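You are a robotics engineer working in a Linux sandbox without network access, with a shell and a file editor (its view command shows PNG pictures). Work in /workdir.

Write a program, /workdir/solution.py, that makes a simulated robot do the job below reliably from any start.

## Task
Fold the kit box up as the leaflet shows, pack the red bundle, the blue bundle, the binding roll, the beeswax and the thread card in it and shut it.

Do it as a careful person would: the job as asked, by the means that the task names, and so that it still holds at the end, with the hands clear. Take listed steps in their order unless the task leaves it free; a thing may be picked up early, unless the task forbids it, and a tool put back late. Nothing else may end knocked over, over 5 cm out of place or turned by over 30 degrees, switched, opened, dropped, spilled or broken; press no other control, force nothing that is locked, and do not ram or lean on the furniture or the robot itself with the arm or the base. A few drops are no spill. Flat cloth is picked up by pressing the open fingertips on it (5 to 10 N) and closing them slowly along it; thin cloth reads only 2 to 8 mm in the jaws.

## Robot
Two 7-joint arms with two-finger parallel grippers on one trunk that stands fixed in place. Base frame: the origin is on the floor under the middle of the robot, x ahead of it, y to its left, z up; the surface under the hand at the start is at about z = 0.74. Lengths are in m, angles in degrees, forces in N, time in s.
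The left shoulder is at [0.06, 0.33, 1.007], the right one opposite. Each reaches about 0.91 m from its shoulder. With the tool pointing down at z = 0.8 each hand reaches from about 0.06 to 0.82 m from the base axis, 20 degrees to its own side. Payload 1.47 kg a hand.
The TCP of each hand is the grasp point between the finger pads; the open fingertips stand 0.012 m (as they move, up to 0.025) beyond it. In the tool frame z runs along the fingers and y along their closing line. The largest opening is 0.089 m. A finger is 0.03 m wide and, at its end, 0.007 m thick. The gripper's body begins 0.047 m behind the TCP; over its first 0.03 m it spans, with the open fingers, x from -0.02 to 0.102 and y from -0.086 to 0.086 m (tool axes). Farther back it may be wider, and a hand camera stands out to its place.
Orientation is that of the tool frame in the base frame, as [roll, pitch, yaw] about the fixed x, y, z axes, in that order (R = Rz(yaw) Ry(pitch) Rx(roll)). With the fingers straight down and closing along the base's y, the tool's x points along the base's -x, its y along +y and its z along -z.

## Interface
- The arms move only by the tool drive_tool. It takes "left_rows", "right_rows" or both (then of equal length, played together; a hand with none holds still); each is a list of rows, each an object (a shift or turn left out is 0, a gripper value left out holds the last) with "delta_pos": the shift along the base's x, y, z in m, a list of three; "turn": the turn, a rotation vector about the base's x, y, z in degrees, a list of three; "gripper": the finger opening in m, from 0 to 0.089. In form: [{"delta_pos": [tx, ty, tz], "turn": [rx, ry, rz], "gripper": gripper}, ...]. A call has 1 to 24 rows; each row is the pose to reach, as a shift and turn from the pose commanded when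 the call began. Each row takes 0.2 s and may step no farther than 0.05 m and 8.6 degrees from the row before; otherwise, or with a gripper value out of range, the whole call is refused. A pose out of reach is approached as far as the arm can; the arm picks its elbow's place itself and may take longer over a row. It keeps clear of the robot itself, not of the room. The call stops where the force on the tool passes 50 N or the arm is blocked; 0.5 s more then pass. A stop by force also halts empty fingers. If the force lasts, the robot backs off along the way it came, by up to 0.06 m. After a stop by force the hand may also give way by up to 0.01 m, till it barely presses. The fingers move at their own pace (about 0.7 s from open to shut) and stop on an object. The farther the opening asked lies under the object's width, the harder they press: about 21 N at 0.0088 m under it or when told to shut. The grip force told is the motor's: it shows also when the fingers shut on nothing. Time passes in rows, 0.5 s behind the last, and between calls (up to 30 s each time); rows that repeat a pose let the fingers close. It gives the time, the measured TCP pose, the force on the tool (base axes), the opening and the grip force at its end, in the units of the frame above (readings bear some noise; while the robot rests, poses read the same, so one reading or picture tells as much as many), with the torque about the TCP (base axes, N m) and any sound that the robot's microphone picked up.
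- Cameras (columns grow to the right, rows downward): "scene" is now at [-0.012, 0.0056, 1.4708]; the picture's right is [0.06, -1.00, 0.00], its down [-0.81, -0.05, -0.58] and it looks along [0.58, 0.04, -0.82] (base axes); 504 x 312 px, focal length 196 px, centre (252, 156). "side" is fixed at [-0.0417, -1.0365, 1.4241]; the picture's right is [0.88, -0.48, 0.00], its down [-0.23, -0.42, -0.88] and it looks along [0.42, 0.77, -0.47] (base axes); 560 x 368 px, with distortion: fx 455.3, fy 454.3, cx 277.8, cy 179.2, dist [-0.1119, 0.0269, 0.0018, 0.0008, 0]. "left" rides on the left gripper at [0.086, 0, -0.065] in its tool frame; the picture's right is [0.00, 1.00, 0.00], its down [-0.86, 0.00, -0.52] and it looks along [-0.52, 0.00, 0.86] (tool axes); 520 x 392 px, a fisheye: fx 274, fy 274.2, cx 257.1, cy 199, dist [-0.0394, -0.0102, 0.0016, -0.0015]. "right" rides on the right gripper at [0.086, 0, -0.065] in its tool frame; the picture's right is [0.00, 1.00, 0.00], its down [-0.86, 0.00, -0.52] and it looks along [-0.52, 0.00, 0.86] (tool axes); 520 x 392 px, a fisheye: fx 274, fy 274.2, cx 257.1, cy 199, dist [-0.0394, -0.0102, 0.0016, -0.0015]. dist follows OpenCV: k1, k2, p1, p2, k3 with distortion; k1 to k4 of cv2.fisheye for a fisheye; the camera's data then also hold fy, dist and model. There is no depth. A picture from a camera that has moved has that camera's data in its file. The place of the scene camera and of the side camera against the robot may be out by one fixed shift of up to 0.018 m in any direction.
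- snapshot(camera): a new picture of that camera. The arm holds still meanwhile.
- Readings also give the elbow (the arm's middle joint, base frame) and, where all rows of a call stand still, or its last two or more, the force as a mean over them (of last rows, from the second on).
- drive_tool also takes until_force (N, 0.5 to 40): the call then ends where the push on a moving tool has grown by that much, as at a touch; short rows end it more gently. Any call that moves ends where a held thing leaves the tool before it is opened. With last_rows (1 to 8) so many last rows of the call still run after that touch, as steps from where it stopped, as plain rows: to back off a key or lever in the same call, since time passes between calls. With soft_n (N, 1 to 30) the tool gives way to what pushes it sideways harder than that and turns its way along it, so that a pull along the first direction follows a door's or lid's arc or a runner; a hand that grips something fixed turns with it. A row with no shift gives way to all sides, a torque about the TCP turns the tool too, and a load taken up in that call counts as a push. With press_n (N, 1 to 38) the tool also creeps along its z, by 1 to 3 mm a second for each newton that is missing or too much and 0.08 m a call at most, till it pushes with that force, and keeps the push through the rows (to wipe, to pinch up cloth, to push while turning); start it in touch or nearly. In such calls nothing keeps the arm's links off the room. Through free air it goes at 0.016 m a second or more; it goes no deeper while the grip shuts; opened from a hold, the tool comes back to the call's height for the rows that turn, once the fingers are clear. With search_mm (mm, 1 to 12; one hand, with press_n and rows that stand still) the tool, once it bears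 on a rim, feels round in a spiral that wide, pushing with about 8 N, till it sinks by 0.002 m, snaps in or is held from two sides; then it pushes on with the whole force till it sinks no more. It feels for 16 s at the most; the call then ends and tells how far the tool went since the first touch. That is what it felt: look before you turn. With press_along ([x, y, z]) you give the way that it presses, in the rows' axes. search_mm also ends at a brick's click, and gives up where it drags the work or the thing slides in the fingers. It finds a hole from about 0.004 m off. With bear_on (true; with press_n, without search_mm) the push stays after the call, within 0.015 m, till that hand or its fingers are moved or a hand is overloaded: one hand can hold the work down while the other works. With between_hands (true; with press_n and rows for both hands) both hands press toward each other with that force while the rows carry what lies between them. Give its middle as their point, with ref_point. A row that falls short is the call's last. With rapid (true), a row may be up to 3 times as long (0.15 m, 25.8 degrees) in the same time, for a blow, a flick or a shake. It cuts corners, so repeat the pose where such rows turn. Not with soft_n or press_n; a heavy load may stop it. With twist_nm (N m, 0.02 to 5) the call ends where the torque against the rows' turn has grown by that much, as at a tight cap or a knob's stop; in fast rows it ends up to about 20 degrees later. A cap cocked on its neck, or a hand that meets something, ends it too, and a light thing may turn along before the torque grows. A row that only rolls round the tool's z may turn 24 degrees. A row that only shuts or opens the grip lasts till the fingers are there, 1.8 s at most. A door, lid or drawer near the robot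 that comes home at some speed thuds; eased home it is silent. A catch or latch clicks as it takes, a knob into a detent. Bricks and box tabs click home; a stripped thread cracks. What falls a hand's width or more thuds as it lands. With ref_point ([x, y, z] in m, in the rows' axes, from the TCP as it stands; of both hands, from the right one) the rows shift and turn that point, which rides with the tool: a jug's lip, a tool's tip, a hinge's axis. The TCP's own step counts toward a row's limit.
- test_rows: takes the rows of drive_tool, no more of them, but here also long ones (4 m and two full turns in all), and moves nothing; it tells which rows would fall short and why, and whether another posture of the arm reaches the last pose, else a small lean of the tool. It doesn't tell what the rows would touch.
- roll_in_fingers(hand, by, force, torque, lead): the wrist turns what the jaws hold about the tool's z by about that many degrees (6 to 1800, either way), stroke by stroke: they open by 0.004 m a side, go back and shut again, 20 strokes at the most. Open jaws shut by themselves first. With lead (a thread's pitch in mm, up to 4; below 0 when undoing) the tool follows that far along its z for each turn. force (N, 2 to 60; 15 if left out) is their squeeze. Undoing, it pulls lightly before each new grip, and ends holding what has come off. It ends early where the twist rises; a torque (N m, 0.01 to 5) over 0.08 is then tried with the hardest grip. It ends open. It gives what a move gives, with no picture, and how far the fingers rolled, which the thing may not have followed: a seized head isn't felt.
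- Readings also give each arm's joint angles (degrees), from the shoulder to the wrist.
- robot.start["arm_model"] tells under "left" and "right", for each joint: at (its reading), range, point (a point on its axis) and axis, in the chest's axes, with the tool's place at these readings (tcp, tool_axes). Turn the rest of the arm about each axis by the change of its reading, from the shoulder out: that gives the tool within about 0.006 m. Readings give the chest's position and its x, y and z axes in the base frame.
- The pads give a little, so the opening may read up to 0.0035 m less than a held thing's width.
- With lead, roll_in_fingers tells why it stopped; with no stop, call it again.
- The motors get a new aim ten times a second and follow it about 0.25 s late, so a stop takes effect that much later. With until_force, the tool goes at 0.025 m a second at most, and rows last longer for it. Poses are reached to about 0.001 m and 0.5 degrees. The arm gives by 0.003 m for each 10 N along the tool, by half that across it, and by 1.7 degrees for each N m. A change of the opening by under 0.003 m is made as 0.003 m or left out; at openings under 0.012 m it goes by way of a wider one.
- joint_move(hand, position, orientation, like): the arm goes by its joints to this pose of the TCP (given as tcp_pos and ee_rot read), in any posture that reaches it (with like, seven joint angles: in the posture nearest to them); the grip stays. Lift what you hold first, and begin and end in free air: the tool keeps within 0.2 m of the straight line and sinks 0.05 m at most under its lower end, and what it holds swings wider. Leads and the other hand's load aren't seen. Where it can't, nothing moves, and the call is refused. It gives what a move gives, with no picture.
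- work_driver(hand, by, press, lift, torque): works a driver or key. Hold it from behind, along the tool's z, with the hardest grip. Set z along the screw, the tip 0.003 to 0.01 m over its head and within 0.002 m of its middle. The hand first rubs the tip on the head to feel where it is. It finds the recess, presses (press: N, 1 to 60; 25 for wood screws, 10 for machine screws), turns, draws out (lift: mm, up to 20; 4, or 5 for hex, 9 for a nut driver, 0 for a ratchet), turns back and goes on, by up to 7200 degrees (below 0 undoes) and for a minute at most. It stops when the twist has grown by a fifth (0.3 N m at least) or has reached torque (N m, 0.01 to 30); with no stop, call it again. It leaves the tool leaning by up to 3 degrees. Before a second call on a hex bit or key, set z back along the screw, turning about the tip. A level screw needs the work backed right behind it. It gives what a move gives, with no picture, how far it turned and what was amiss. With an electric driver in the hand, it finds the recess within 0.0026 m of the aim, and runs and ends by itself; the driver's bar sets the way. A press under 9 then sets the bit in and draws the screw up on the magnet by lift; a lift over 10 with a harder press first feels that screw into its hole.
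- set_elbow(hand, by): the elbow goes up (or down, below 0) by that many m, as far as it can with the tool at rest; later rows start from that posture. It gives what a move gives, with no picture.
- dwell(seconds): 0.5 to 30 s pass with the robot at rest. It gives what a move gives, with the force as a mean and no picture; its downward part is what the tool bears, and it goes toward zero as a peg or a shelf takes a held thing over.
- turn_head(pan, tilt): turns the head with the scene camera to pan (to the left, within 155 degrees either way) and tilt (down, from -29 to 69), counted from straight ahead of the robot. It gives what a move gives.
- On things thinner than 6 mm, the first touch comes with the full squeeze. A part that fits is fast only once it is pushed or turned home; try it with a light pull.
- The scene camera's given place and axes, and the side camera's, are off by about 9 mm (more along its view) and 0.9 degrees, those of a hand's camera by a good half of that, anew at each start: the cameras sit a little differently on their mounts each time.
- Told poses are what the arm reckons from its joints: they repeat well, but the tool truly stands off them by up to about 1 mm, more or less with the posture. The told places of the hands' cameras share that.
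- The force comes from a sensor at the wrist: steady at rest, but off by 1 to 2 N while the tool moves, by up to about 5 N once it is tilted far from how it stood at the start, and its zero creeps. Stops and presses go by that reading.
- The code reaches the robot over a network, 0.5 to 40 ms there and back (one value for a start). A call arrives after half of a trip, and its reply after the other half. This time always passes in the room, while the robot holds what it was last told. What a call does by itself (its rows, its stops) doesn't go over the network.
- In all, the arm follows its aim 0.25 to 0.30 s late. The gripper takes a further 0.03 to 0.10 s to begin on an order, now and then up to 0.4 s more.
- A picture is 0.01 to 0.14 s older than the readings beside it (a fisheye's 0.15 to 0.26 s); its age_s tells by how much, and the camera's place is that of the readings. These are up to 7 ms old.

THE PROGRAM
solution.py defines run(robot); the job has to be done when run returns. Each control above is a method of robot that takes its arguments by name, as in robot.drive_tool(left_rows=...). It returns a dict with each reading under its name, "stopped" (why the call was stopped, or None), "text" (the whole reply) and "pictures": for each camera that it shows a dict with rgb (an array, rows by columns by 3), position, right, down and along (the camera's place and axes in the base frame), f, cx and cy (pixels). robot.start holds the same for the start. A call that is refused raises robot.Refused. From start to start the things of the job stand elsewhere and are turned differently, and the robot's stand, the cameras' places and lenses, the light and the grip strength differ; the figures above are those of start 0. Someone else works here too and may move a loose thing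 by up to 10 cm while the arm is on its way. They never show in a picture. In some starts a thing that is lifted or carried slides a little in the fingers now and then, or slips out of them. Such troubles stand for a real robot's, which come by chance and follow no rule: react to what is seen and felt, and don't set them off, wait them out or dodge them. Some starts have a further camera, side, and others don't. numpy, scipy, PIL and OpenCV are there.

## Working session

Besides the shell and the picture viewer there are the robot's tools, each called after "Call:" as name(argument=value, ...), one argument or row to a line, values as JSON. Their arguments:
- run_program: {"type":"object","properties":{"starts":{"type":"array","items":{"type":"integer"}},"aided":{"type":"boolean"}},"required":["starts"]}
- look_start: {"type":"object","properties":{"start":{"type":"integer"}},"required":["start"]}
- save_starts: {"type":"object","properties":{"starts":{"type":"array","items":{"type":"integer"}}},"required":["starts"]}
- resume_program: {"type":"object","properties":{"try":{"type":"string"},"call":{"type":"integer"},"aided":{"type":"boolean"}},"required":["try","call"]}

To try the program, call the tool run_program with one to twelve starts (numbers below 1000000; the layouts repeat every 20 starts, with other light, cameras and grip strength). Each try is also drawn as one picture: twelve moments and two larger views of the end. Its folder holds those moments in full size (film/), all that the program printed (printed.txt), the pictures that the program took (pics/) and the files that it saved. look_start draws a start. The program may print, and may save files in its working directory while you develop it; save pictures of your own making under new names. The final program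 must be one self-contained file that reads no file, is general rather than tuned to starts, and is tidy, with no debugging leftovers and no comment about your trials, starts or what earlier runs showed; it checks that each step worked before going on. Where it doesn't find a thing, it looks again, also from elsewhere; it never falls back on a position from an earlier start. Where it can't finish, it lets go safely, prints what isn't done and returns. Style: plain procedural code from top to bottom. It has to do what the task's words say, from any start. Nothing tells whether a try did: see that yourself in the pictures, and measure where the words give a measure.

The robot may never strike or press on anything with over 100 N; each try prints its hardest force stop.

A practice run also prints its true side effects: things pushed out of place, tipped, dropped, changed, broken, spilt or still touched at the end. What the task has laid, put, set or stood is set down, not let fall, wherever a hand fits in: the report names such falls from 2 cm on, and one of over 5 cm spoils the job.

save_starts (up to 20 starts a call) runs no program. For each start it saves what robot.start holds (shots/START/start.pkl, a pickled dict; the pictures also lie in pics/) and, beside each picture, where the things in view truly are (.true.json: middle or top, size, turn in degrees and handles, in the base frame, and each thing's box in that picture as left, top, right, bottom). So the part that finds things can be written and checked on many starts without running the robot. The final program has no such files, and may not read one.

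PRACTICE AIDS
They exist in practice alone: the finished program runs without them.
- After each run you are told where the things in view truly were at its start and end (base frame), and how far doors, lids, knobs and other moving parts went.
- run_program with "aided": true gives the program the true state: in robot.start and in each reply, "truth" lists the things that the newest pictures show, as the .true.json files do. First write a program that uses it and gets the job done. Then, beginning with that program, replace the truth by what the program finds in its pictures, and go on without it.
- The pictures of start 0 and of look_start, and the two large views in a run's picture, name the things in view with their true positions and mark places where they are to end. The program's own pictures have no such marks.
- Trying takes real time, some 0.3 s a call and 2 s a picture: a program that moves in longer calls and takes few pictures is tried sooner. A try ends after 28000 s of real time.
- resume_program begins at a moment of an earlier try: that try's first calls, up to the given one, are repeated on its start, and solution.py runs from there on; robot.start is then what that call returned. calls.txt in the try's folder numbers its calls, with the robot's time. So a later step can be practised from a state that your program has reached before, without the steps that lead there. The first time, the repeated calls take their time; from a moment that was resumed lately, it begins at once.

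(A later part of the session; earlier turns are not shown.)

```bash
cd /workdir && dev/l.sh 072 . spot 200; echo 'def run(robot): DEV_TROUBLES[0] = 8; dev_run(robot)' > dev/t.py; dev/build.sh; cat dev/src/25_things.py dev/src/40_pack.py
```

```text
== 072_start304
16 shutting the lid t=1283.1 real=0
 fit#1 293/7 0.71px at [0.441 0.087] 0.6 err [-1. 0.8] -0.4 {flap: 60.3, wall top: 87.3, near side: 89.1, inner wall: 91.8, front wall: 89.4, lid: -3.0, near wing: 90.7, far wing: 86.0, far side: 89.1
 grip t=1298.8 r [0. -328.3 15.] F [-0.5 -2.8 2.3] 0.0029 
 raise t=1314.6 r [-0.3 -85.6 242.8] F [0.8 -0.6 2.4] 0.0032 
 true {flap: 32.1, back wall: 83.3, near back ear: 89.1} 
 lowered t=1317.6 r [-0.2 -223.2 201.6] F [-0.8 -2.4 2.8] 0.0029 
 true {flap: 67.9, lid: 3.9} 
 fit#5 958/1 0.51px at [0.442 0.088] 0.4 err [-0.1 1.8] -0.6 bw=30(33) l=1(-1) f=58(60) fw=86(86) nw=90(91) {flap: 60.2, lid: -0.9, back wall: 32.7, far back ear: 87.6, far front ear: 89.6}
 fit#7 427/8 0.51px at [0.442 0.089] -0.1 err [0.4 2.9] -1.1 
 pinned t=1348.9 l [1.9 91. 49.9] F [-2.9 2. 11.4] 0.0 
 shut t=1359.6 r [-0.6 -84.3 71.1] F [1.2 -0.7 1.8] 0.0705 
 true {front wall: 90.5, lid: 48.1, back wall: 90.5, far back ear: 90.0} BOX [-0. -4.]
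 shut 160 t=1363.5 r [-0.1 -65. 53.4] F [0.9 -0.6 2.] 0.0705 
 true {front wall: 89.4, lid: 67.3} BOX [1. 4.]
 tuck t=1371.0 l [0.4 79. 90.2] F [0.1 8.2 1.5] 0.0 
 t=1371.0 r [0.3 -68.1 52.6] F [-0.8 -6.3 1.1] 0.0716 
 true {flap: 121.3, lid: 73.6, back wall: 85.0} 
 down t=1374.2 l [0. 86.9 52.1] F [-2.1 6. 7.1] 0.0 
 t=1374.2 r [1. -66. 47.2] F [0.4 -3.3 2.] 0.0709 
 true {flap: 117.7, lid: 84.2, back wall: 86.5} 
 !! 1375.3 stopped in row 3 (right hand): the held thing left the tool; the commanded pose is now the measured []
 shut t=1389.0 r [0.7 -66. 42.1] F [-0.1 -0.4 2.6] 0.0705 
 true {flap: 87.2, lid: 92.4, far wing: 87.7} 
 fit#11 1166/5 0.54px at [0.443 0.093] 0.7 err [-0. 2.1] -0.3 bw=86(88) l=90(92) 
end 1403.2 real=213


# ---------------------------------------------------------------- room for the hands
GRIP_HEIGHT = 0.005     # of the fingertips over the underside of a thing that they hold
LAYER = 0.022           # how high the things reach when they lie flat
LOOK_HEIGHT = 0.13
CARRY_HEIGHT = 0.07


def gap_to_rectangle(points, place, turn, size):
    """How far points lie outside a rectangle, seen from above; negative within it."""
    over = abs(spun(points[..., :2] - place, -turn)) - np.array(size) / 2
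    return np.linalg.norm(np.maximum(over, 0), axis=-1) + np.minimum(over.max(axis=-1), 0)


def hand_points(pose):
    """Points on the surface of the hand: first the fingertips, then its body and camera."""
    half = pose[6] / 2 + 0.01
    tips = [(x, side * y, 0) for x in (-0.015, 0, 0.015) for y in (half - 0.01, half) for side in (-1, 1)]
    body = [(x, side * min(half + 0.04, 0.086), -up) for x in (-0.03, 0.03) for side in (-1, 1) for up in (0.06, 0.1, 0.15, 0.2)]
    body += [(x, y, -up) for x in (-0.06, 0.07, 0.11) for y in (-0.03, 0.03) for up in (0.08, 0.12, 0.16, 0.2)]
    axes = tool_frame(pose)[1]
    return pose[:3] + vec(*tips) @ axes.T, pose[:3] + vec(*body) @ axes.T


def gap_to_leaflet(points):
    if table.leaflet is None:
        return np.ones(points.shape[:-1])
    depth = (points[..., :2] - table.leaflet.place) @ toward(table.leaflet.turn) + LEAFLET[0] / 2
    over_slope = ((points[..., 2] - table.top) * LEAFLET[0] - depth * LEAFLET[2]) / math.hypot(LEAFLET[0], LEAFLET[2])
    return np.maximum(gap_to_rectangle(points, table.leaflet.place, table.leaflet.turn, LEAFLET[:2]), over_slope)


def gap_to_things(points, but):
    """How far points lie from all loose things but one, seen from above."""
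    gaps = [np.ones(points.shape[:-1])]
    for name, thing in THINGS.items():
        if name != but and thing.place is not None:
            rim = spun(thing.outline, thing.turn)
            normals = (rim + np.roll(rim, 1, axis=0)) / np.linalg.norm(rim + np.roll(rim, 1, axis=0), axis=1, keepdims=True)
            gaps.append(((points[..., None, :2] - thing.place - rim) * normals).sum(axis=-1).max(axis=-1))
    return np.min(gaps, axis=0)


def gap_to_box(points):
    """How far points lie from the panels that stand up from the table."""
    gaps = [np.ones(len(points))]
    for name, (axes, origin) in panel_frames().items():
        if axes[2, 2] < cos(10):
            local, rim = (points - origin) @ axes, PANELS[name].rim
            beyond = np.maximum(rim.min(axis=0) - local[:, :2], local[:, :2] - rim.max(axis=0)).clip(0)
            gaps.append(np.linalg.norm(np.c_[beyond, local[:, 2]], axis=1) - BOARD / 2)
    return np.min(gaps, axis=0)


def room_for(pose, name):
    """The least clearance that the hand would have in this pose, at the thing of this name; no wall may pass between the fingers."""
    tips, body = hand_points(pose)
    swept = np.concatenate(np.linspace(tips[::2], tips[1::2], 30))
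    whole = np.r_[swept, swept - 0.04 * tool_frame(pose)[1][:, 2], body]
    to_things = gap_to_things(tips, name).min()
    if tips[:, 2].min() > table.top + LAYER:
        to_things = 0.008 + 0.1 * to_things
    return min(to_things, gap_to_leaflet(whole).min() - 0.01, gap_to_box(whole).min() - 0.002,
               body[:, 2].min() - table.top - LAYER)


def gap_to_work(points):
    """How far points lie from the room that the box and the folding need, on the way to the box's place and there."""
    target = work_place()
    places = np.linspace(np.r_[box.middle, box.turn], np.r_[target, 0], 8)
    return np.min([gap_to_rectangle(points, place[:2] - 0.083 * box.mirror * toward(place[2] + 90), place[2],
                                    vec(0.28, 0.567) + 2 * (0.04 if place[2] == 0 else 0.012)) for place in places], axis=0)


def work_place():
    """Where to fold the box: square to the table's edge, between that and the leaflet."""
    y = 0.085 * box.mirror
    spare = 0.012 if box.folds["far side"] > 70 else 0.0
    x = max(0.47, table.edge + 0.16 + spare)
    far_side = vec(*[(0.165 - spare, y + box.mirror * v, table.top) for v in (0.16, 0, -0.3)])
    while x > table.edge + 0.156 and gap_to_leaflet(far_side + (x, 0, 0)).min() < 0.012:
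        x -= 0.002
    return vec(x, y)


def travel(hand, pose, height=None):
    """Go up, across and down to the pose, round the leaflet if that is in the way."""
    height = height or box.headroom
    lift(hand, height)
    square_up(hand)
    here, there = rig.goal[hand], within_reach(hand, raised(pose, height))
    way = [there]
    if min(gap_to_leaflet(np.concatenate(hand_points(p))).min() for p in np.linspace(here, there, 12)[1:-1]) < 0.03:
        way = [np.r_[min(p[0], table.edge + 0.2), p[1:]] for p in (here, there)] + way
    move(hand, way)
    square_up(hand)
    move(hand, [pose])


def retire(hand):
    """Take the hand out of the other one's way."""
    if OUTWARD[hand] * rig.goal[hand][1] < 0.44 or rig.goal[hand][0] > 0.5:
        travel(hand, vec(0.4, 0.46 * OUTWARD[hand], table.top + 0.25, 0, 0, 0, 0), max(box.headroom, 0.15))


# ---------------------------------------------------------------- handling the loose things

def width_of(thing):
    return 2 * thing.outline[:, 0].max()


def in_box(place):
    """A place on the table, in the box's frame."""
    return (place - box.middle) @ box_axes()


def piled(thing):
    return thing.top > thing.height + 0.01


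def stands_on_edge(name):
    """Whether a thing looks so, or reaches too high to be explained by anything that it could lean on."""
    thing = THINGS[name]
    middle = np.r_[thing.place, table.top + LAYER][None]
    in_the_open = min(gap_to_box(middle)[0], gap_to_things(middle, name)[0]) > 0.06
    return thing.tumbled or thing.top > 0.07 or piled(thing) and in_the_open


def best_grip(name):
    """The hand and its pose that take the thing by its sides with the most room, upright if possible; or None."""
    thing = THINGS[name]
    if stands_on_edge(name):
        return None
    lowest = max(LAYER + 0.002, thing.top - 0.03) if piled(thing) else GRIP_HEIGHT
    options = []
    for hand in HANDS:
        outward = heading(thing.place - SHOULDER[hand])
        for bearing in outward + wrap(thing.turn + 90 + np.arange(0, 360, thing.period) - outward):
            for pitch, roll, spare in product((0, -10, 10, -20, 20, -30, 30), (0, -7, 7), (0.02, 0.008)):
                opening = width_of(thing) + spare
                height = lowest + 0.012 * abs(sin(pitch)) + 0.02 * abs(sin(roll))
                pose = np.r_[thing.place, table.top + height, bearing, spun(vec(pitch, roll), bearing), opening]
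                cost = (abs(pitch) + abs(roll)) / 2000 + 0.004 * (spare < 0.01) + abs(bearing - outward) / 60000
                cost += abs(bearing - rig.goal[hand][3]) / 90000 + 0.03 * np.linalg.norm(thing.place - SHOULDER[hand])
                if abs(bearing - outward) < 118 and spare_reach(hand, pose) > 0:
                    options.append((cost, hand, pose, pitch))
    best = -np.inf, None
    for cost, hand, pose, pitch in sorted(options, key=lambda option: option[0]):
        if 0.01 - cost < best[0]:
            break
        room = room_for(pose, name)
        if room > 0.001 and min(room, 0.01) - cost > best[0]:
            best = min(room, 0.01) - cost, (hand, pose, pitch)
    return best[1]


def look_closely(hand, pose, name):
    """Look at a thing from above this pose. Returns whether it still lies where it was thought to."""
    retire(other(hand))
    travel(hand, at_height(pose, LOOK_HEIGHT))
    before = THINGS[name].place
    if not find_thing(look(hand), name, before - 0.16, before + 0.16):
        THINGS[name].place = None
        raise Setback(f"the {name} is not where it was")
    return np.linalg.norm(THINGS[name].place - before) < 0.015


def best_touch(name):
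    """The hand and its pose that reach a thing's top with the shut fingertips."""
    thing = THINGS[name]
    hand = min(HANDS, key=lambda h: np.linalg.norm(thing.place - SHOULDER[h]))
    outward = heading(thing.place - SHOULDER[hand])
    turns = [wrap(thing.turn + 90 - outward, 180)] if thing.tumbled else (0, -50, 50, -100, 100)
    poses = [within_reach(hand, np.r_[thing.place, table.top + (0.06 if thing.fell else 0.03), outward + turn, lean, 0])
             for turn in turns for lean in ((0, 0), (-15, 0), (0, -15), (0, 15))]
    return hand, max(poses, key=lambda pose: round(min(room_for(pose, name), 0.008), 3))


def freest_shift(name):
    """The shift that brings a thing into more room, within reach and, if it stands on edge, over."""
    thing = THINGS[name]
    steep = thing.tumbled or (thing.top or 0) > 2 * LAYER

    def merit(by):
        path = np.c_[thing.place + np.outer(np.linspace(0, 1, 9), by), [table.top + 0.045] * 9]
        room = np.minimum.reduce([gap_to_box(path), gap_to_leaflet(path) - 0.04, gap_to_things(path, name) + steep,
                                  path[:, 0] - table.edge, path[:, 1] - table.right, table.left - path[:, 1]])
        if room.min() < min(room[0], 0.025) - 0.003:
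            return -np.inf
        too_far = max(0, min(np.linalg.norm(path[-1, :2] - place) for place in SHOULDER.values()) - 0.6)
        return min(room[-1], 0.07) - 0.6 * too_far + 0.3 * thing.tumbled * abs(by @ toward(thing.turn)) - 0.05 * np.linalg.norm(by)
    return max((far * toward(way) for far in (0.015, 0.03, 0.05, 0.07)[2 * steep:] for way in range(0, 360, 15)), key=merit)


def feel_top(name):
    """Lower the shut fingertips on a thing and note how high its top is. Returns the hand."""
    thing = THINGS[name]
    for _ in range(2):
        hand, pose = best_touch(name)
        look_closely(hand, moved(pose, -0.05 * toward(pose[3])), name)
    hand, pose = best_touch(name)
    if thing.tumbled:
        away = freest_shift(name)
        pose = moved(pose, 0.004 * away / np.linalg.norm(away))
    travel(hand, at_height(pose, 0.095))
    if not touch_down(hand, 0.085, 2.5):
        raise Setback(f"the fingers missed the {name}")
    thing.top = rig.goal[hand][2] - table.top
    dev_log("top", hand)
    return hand


def slide_thing(hand, name):
    """Draw the thing that the fingertips rest on into the open; if it lies in the box, the other hand pins the lid."""
    if hand == box.front_hand and abs(in_box(THINGS[name].place)).max() < 0.11:
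        travel(box.lid_hand, at(vec(0, -0.29, 0.025), 0, (0, -15)))
        tare(box.lid_hand)
        bear_down(box.lid_hand, 15)
    follow(hand, [moved(rig.goal[hand], freest_shift(name))], 0.004, press_n=4, press_along=[0, 0, -1])
    dev_log("slid", hand)
    if THINGS[name].fell:
        THINGS[name].top = None
    take_stock()


def holds(hand, name):
    return rig.reading[hand + "_gripper_width"] > width_of(THINGS[name]) - 0.0065


def find_grip(name):
    """Look closely at a thing, feel how it lies if it fell, and slide it until the fingers can take it."""
    thing = THINGS[name]
    for _ in range(10):
        if thing.top is None or best_grip(name) is None:
            hand = feel_top(name)
            if best_grip(name) is None:
                slide_thing(hand, name)
                continue
        hand, pose, _ = best_grip(name)
        if look_closely(hand, pose, name):
            grip = best_grip(name)
            if grip and grip[0] == hand:
                return grip
    raise Setback(f"there is no way to grip the {name}")


def pick_up(name):
    """Take a thing by its sides. Returns the hand and how far that leans along the fingers' width."""
    thing = THINGS[name]
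    hand, pose, pitch = find_grip(name)
    gently = 0.055 if gap_to_box(pose[None, :3])[0] < 0.07 else 0.024
    move(hand, [at_height(pose, LOOK_HEIGHT), moved(pose, gently * UP)])
    if not touch_down(hand, gently, 4.0) or rig.goal[hand][2] < pose[2] + 0.009:
        move(hand, [opened(rig.goal[hand], width_of(thing) - 0.01)] * 5)
    dev_log("gripped", hand)
    if holds(hand, name) and rig.reading[hand + "_gripper_width"] < width_of(thing) + 0.002:
        rig.holding = hand, name
        thing.hang = rig.goal[hand][2] - table.top
        thing.fell, thing.top = True, None      # until it has been set down
        return hand, pitch
    if piled(thing):
        let_go()
        slide_thing(feel_top(name), name)
    raise Setback(f"the fingers did not get hold of the {name}")


def set_down(hand, name, pose, gently, leeway):
    """Lower what the hand holds from above this pose, the last stretch gently, and let go if it rests within `leeway` of it."""
    thing = THINGS[name]
    move(hand, [at_height(pose, rig.goal[hand][2] - table.top), moved(pose, gently * UP)])
    touch_down(hand, gently + 0.006, 3.0)
    dev_log("set", hand)
    if not holds(hand, name):
        raise Setback(f"the {name} slipped out of the fingers")
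    if rig.goal[hand][2] > pose[2] + leeway:
        raise Setback(f"the {name} came down on something")
    rig.holding = None
    move(hand, [opened(rig.goal[hand], width_of(thing) + 0.005)] * 3)
    thing.place, thing.turn = pose[:2], pose[3] - 90
    thing.fell = rig.goal[hand][2] > pose[2] + 0.013 or thing.hang > LAYER
    thing.top = None if thing.fell else thing.height + BOARD
    lift(hand, 0.08)


def set_aside(hand, name, pitch):
    """Put what the hand holds on a free place of the mat, clear of the work and easy to reach."""
    thing = THINGS[name]
    radius = np.linalg.norm(thing.outline, axis=1).max()
    places = grid((table.edge + 0.03 + radius, table.right + 0.02 + radius), (0.8, table.left - 0.02 - radius), 0.01).reshape(-1, 2)
    points = np.c_[places, np.full(len(places), table.top)]
    reach = np.linalg.norm(places - SHOULDER[hand], axis=1)
    room = np.minimum.reduce([gap_to_work(points) - 0.012, gap_to_things(points, name) - 0.035, gap_to_leaflet(points) - 0.09]) - radius
    place = places[np.argmax(np.minimum.reduce([room, 0.64 - reach, reach - 0.28, 0 * room]) - 0.02 * np.linalg.norm(places - thing.place, axis=1))]
    bearing = heading(place - SHOULDER[hand])
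    pose = np.r_[place, table.top + GRIP_HEIGHT + 0.012 * abs(sin(pitch)), bearing, pitch * toward(bearing), rig.goal[hand][6]]
    height = CARRY_HEIGHT + thing.hang - GRIP_HEIGHT
    travel(hand, at_height(pose, height), height)
    set_down(hand, name, pose, thing.hang + 0.025, height)


def in_the_way(name):
    thing = THINGS[name]
    return not thing.packed and gap_to_work(thing.place + spun(thing.outline, thing.turn)).min() < 0


def clear_work_room():
    for name in THINGS:
        if in_the_way(name):
            hand, pitch = pick_up(name)
            set_aside(hand, name, pitch)


# ---------------------------------------------------------------- packing
# Each thing's place in the box and the direction in which the fingers hold it there.
SLOTS = {
    "red bundle": (0.044, -0.041, 0),
    "blue bundle": (-0.033, -0.008, 90),
    "binding roll": (-0.040, -0.062, 0),
    "beeswax": (-0.040, 0.049, 0),
    "thread card": (0.043, 0.043, 0),
}


def lies_well(name):
    """Whether a thing has been set down in its place; after several tries it is enough that it lies low enough in the box."""
    thing = THINGS[name]
    if thing.tries >= 4:
        if thing.top is None:
            feel_top(name)
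        return thing.top < 2 * LAYER and abs(in_box(thing.place)).max() < 0.072
    return not thing.fell and np.linalg.norm(in_box(thing.place) - SLOTS[name][:2]) < 0.008


def put_in_box(name):
    """Carry a thing to its place in the box, set it down there and look how it lies."""
    thing = THINGS[name]
    hand, pitch = pick_up(name)
    while pitch or thing.hang > LAYER:
        set_aside(hand, name, pitch)
        hand, pitch = pick_up(name)

    def slot(height):
        u, v, closing = SLOTS[name]
        poses = [at(vec(u, v, height), closing + turn, opening=rig.goal[hand][6]) for turn in (-90, 90)]
        return min(poses, key=lambda pose: abs(wrap(pose[3] - heading(pose[:2] - SHOULDER[hand]))))
    travel(hand, slot(CARRY_HEIGHT), CARRY_HEIGHT)
    set_down(hand, name, slot(BOARD + GRIP_HEIGHT), 0.055, 0.013 if thing.tries < 4 else LAYER)
    lift(hand, LOOK_HEIGHT)
    before = box.middle, box.turn
    views = locate(hand)
    if np.linalg.norm(box.middle - before[0]) < 0.006:
        box.middle, box.turn = before
    if not find_thing(views, name, box.middle - 0.09, box.middle + 0.09):
        raise Setback(f"the {name} is not to be seen in the box")
    dev_lies(name)


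def pack(name):
    thing = THINGS[name]
    while not lies_well(name):
        thing.tries += 1
        if thing.tries > 8:
            raise Setback(f"the {name} does not go into the box")
        put_in_box(name)
    thing.packed = True


def check_contents():
    """See from above that all things are still in the box, having packed again any that was found missing."""
    for name, thing in THINGS.items():
        if not thing.packed:
            pack(name)
    retire(box.lid_hand)
    views = []
    for v in (0.03, -0.03):
        travel(box.front_hand, at(vec(-0.086, v, 0.16), 0, opening=0.06))
        views += look(box.front_hand)
    missing = [name for name in THINGS if not find_thing(views, name, box.middle - 0.09, box.middle + 0.09, 0.7)]
    for name in missing:
        THINGS[name].packed = False
    if missing:
        raise Setback("not to be seen in the box: " + ", ".join(missing))
```

```bash
cd /workdir && grep -h -B1 "preload" runs/0[5-7]*/log.txt | grep '!!' | sed -E 's/[0-9.]+//g' | cut -c1-110 | sort | uniq -c; echo; grep -h -E "Error" runs/0[4-7]*/log.txt | cut -c1-100 | sort | uniq -c; echo; echo; cat dev/final.py
```

```text
      7    !!  stopped in row  (right hand): the force on the tool passed its limit at  N (the readings are from []

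     17     if DEV_TROUBLES[0] < 0: raise RuntimeError('enough')
      1     raise RuntimeError('stop')
     17 RuntimeError: enough
      1 RuntimeError: stop

# builds the final program: the sources without the dev hooks
import re, glob, ast, sys, builtins
src = ''.join(open(f).read() for f in sorted(glob.glob('/workdir/dev/src/[1-7]*.py')))
src = src.replace('dev_shot(hand)', 'rig.robot.snapshot(camera=hand)["pictures"][hand]')
src = src.replace('except rig.robot.Refused as refusal:', 'except rig.robot.Refused:')
src = ''.join(l for l in src.splitlines(True) if not re.match(r'\s*dev_\w+\(', l))
assert 'dev_' not in src
tree = ast.parse(src)
top = {n.name for n in tree.body if isinstance(n, (ast.FunctionDef, ast.ClassDef))} | {t.id for n in tree.body if isinstance(n, ast.Assign) for t in n.targets if isinstance(t, ast.Name)}
used = {n.id for n in ast.walk(tree) if isinstance(n, ast.Name) and isinstance(n.ctx, ast.Load)}
print('unused globals', top - used - {'run'})
for f in ast.walk(tree):
    if isinstance(f, ast.FunctionDef):
        st = {n.id for n in ast.walk(f) if isinstance(n, ast.Name) and isinstance(n.ctx, ast.Store)} | {a.arg for a in f.args.args}
        ld = {n.id for n in ast.walk(f) if isinstance(n, ast.Name) and isinstance(n.ctx, ast.Load)}
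        if st - ld - {'_'}: print('unused in', f.name, st - ld - {'_'})
allst = {n.id for n in ast.walk(tree) if isinstance(n, ast.Name) and isinstance(n.ctx, ast.Store)} | {a.arg for n in ast.walk(tree) if isinstance(n, ast.arguments) for a in n.args + [x for x in (n.vararg, n.kwarg) if x]} | {n.name for n in ast.walk(tree) if isinstance(n, (ast.FunctionDef, ast.ClassDef, ast.ExceptHandler))} | {(a.asname or a.name) for n in ast.walk(tree) if isinstance(n, (ast.Import, ast.ImportFrom)) for a in n.names}
print('undefined', used - allst - set(dir(builtins)))
print('lines', src.count('\n'), 'longest', max(map(len, src.split('\n'))))
open(sys.argv[1] if len(sys.argv) > 1 else '/workdir/solution.py', 'w').write(src)
```

```bash
cd /workdir && python3 dev/final.py && cp -r dev/src /tmp/src_073 && cp solution.py dev/final_073.py && python3 -c "import ast;ast.parse(open('solution.py').read())" && grep -n "print(\|open(" solution.py && awk 'length>140' solution.py | wc -l
```

```text
unused globals set()
undefined set()
lines 1593 longest 148
1548:            print(f"letting go: {trouble}")
1565:            print(f"{what}: {trouble}")
1590:            print("Not done: " + "; ".join(left for left, _ in STEPS[number:]))
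1593:    print("The box is folded, packed and shut.")
11
```

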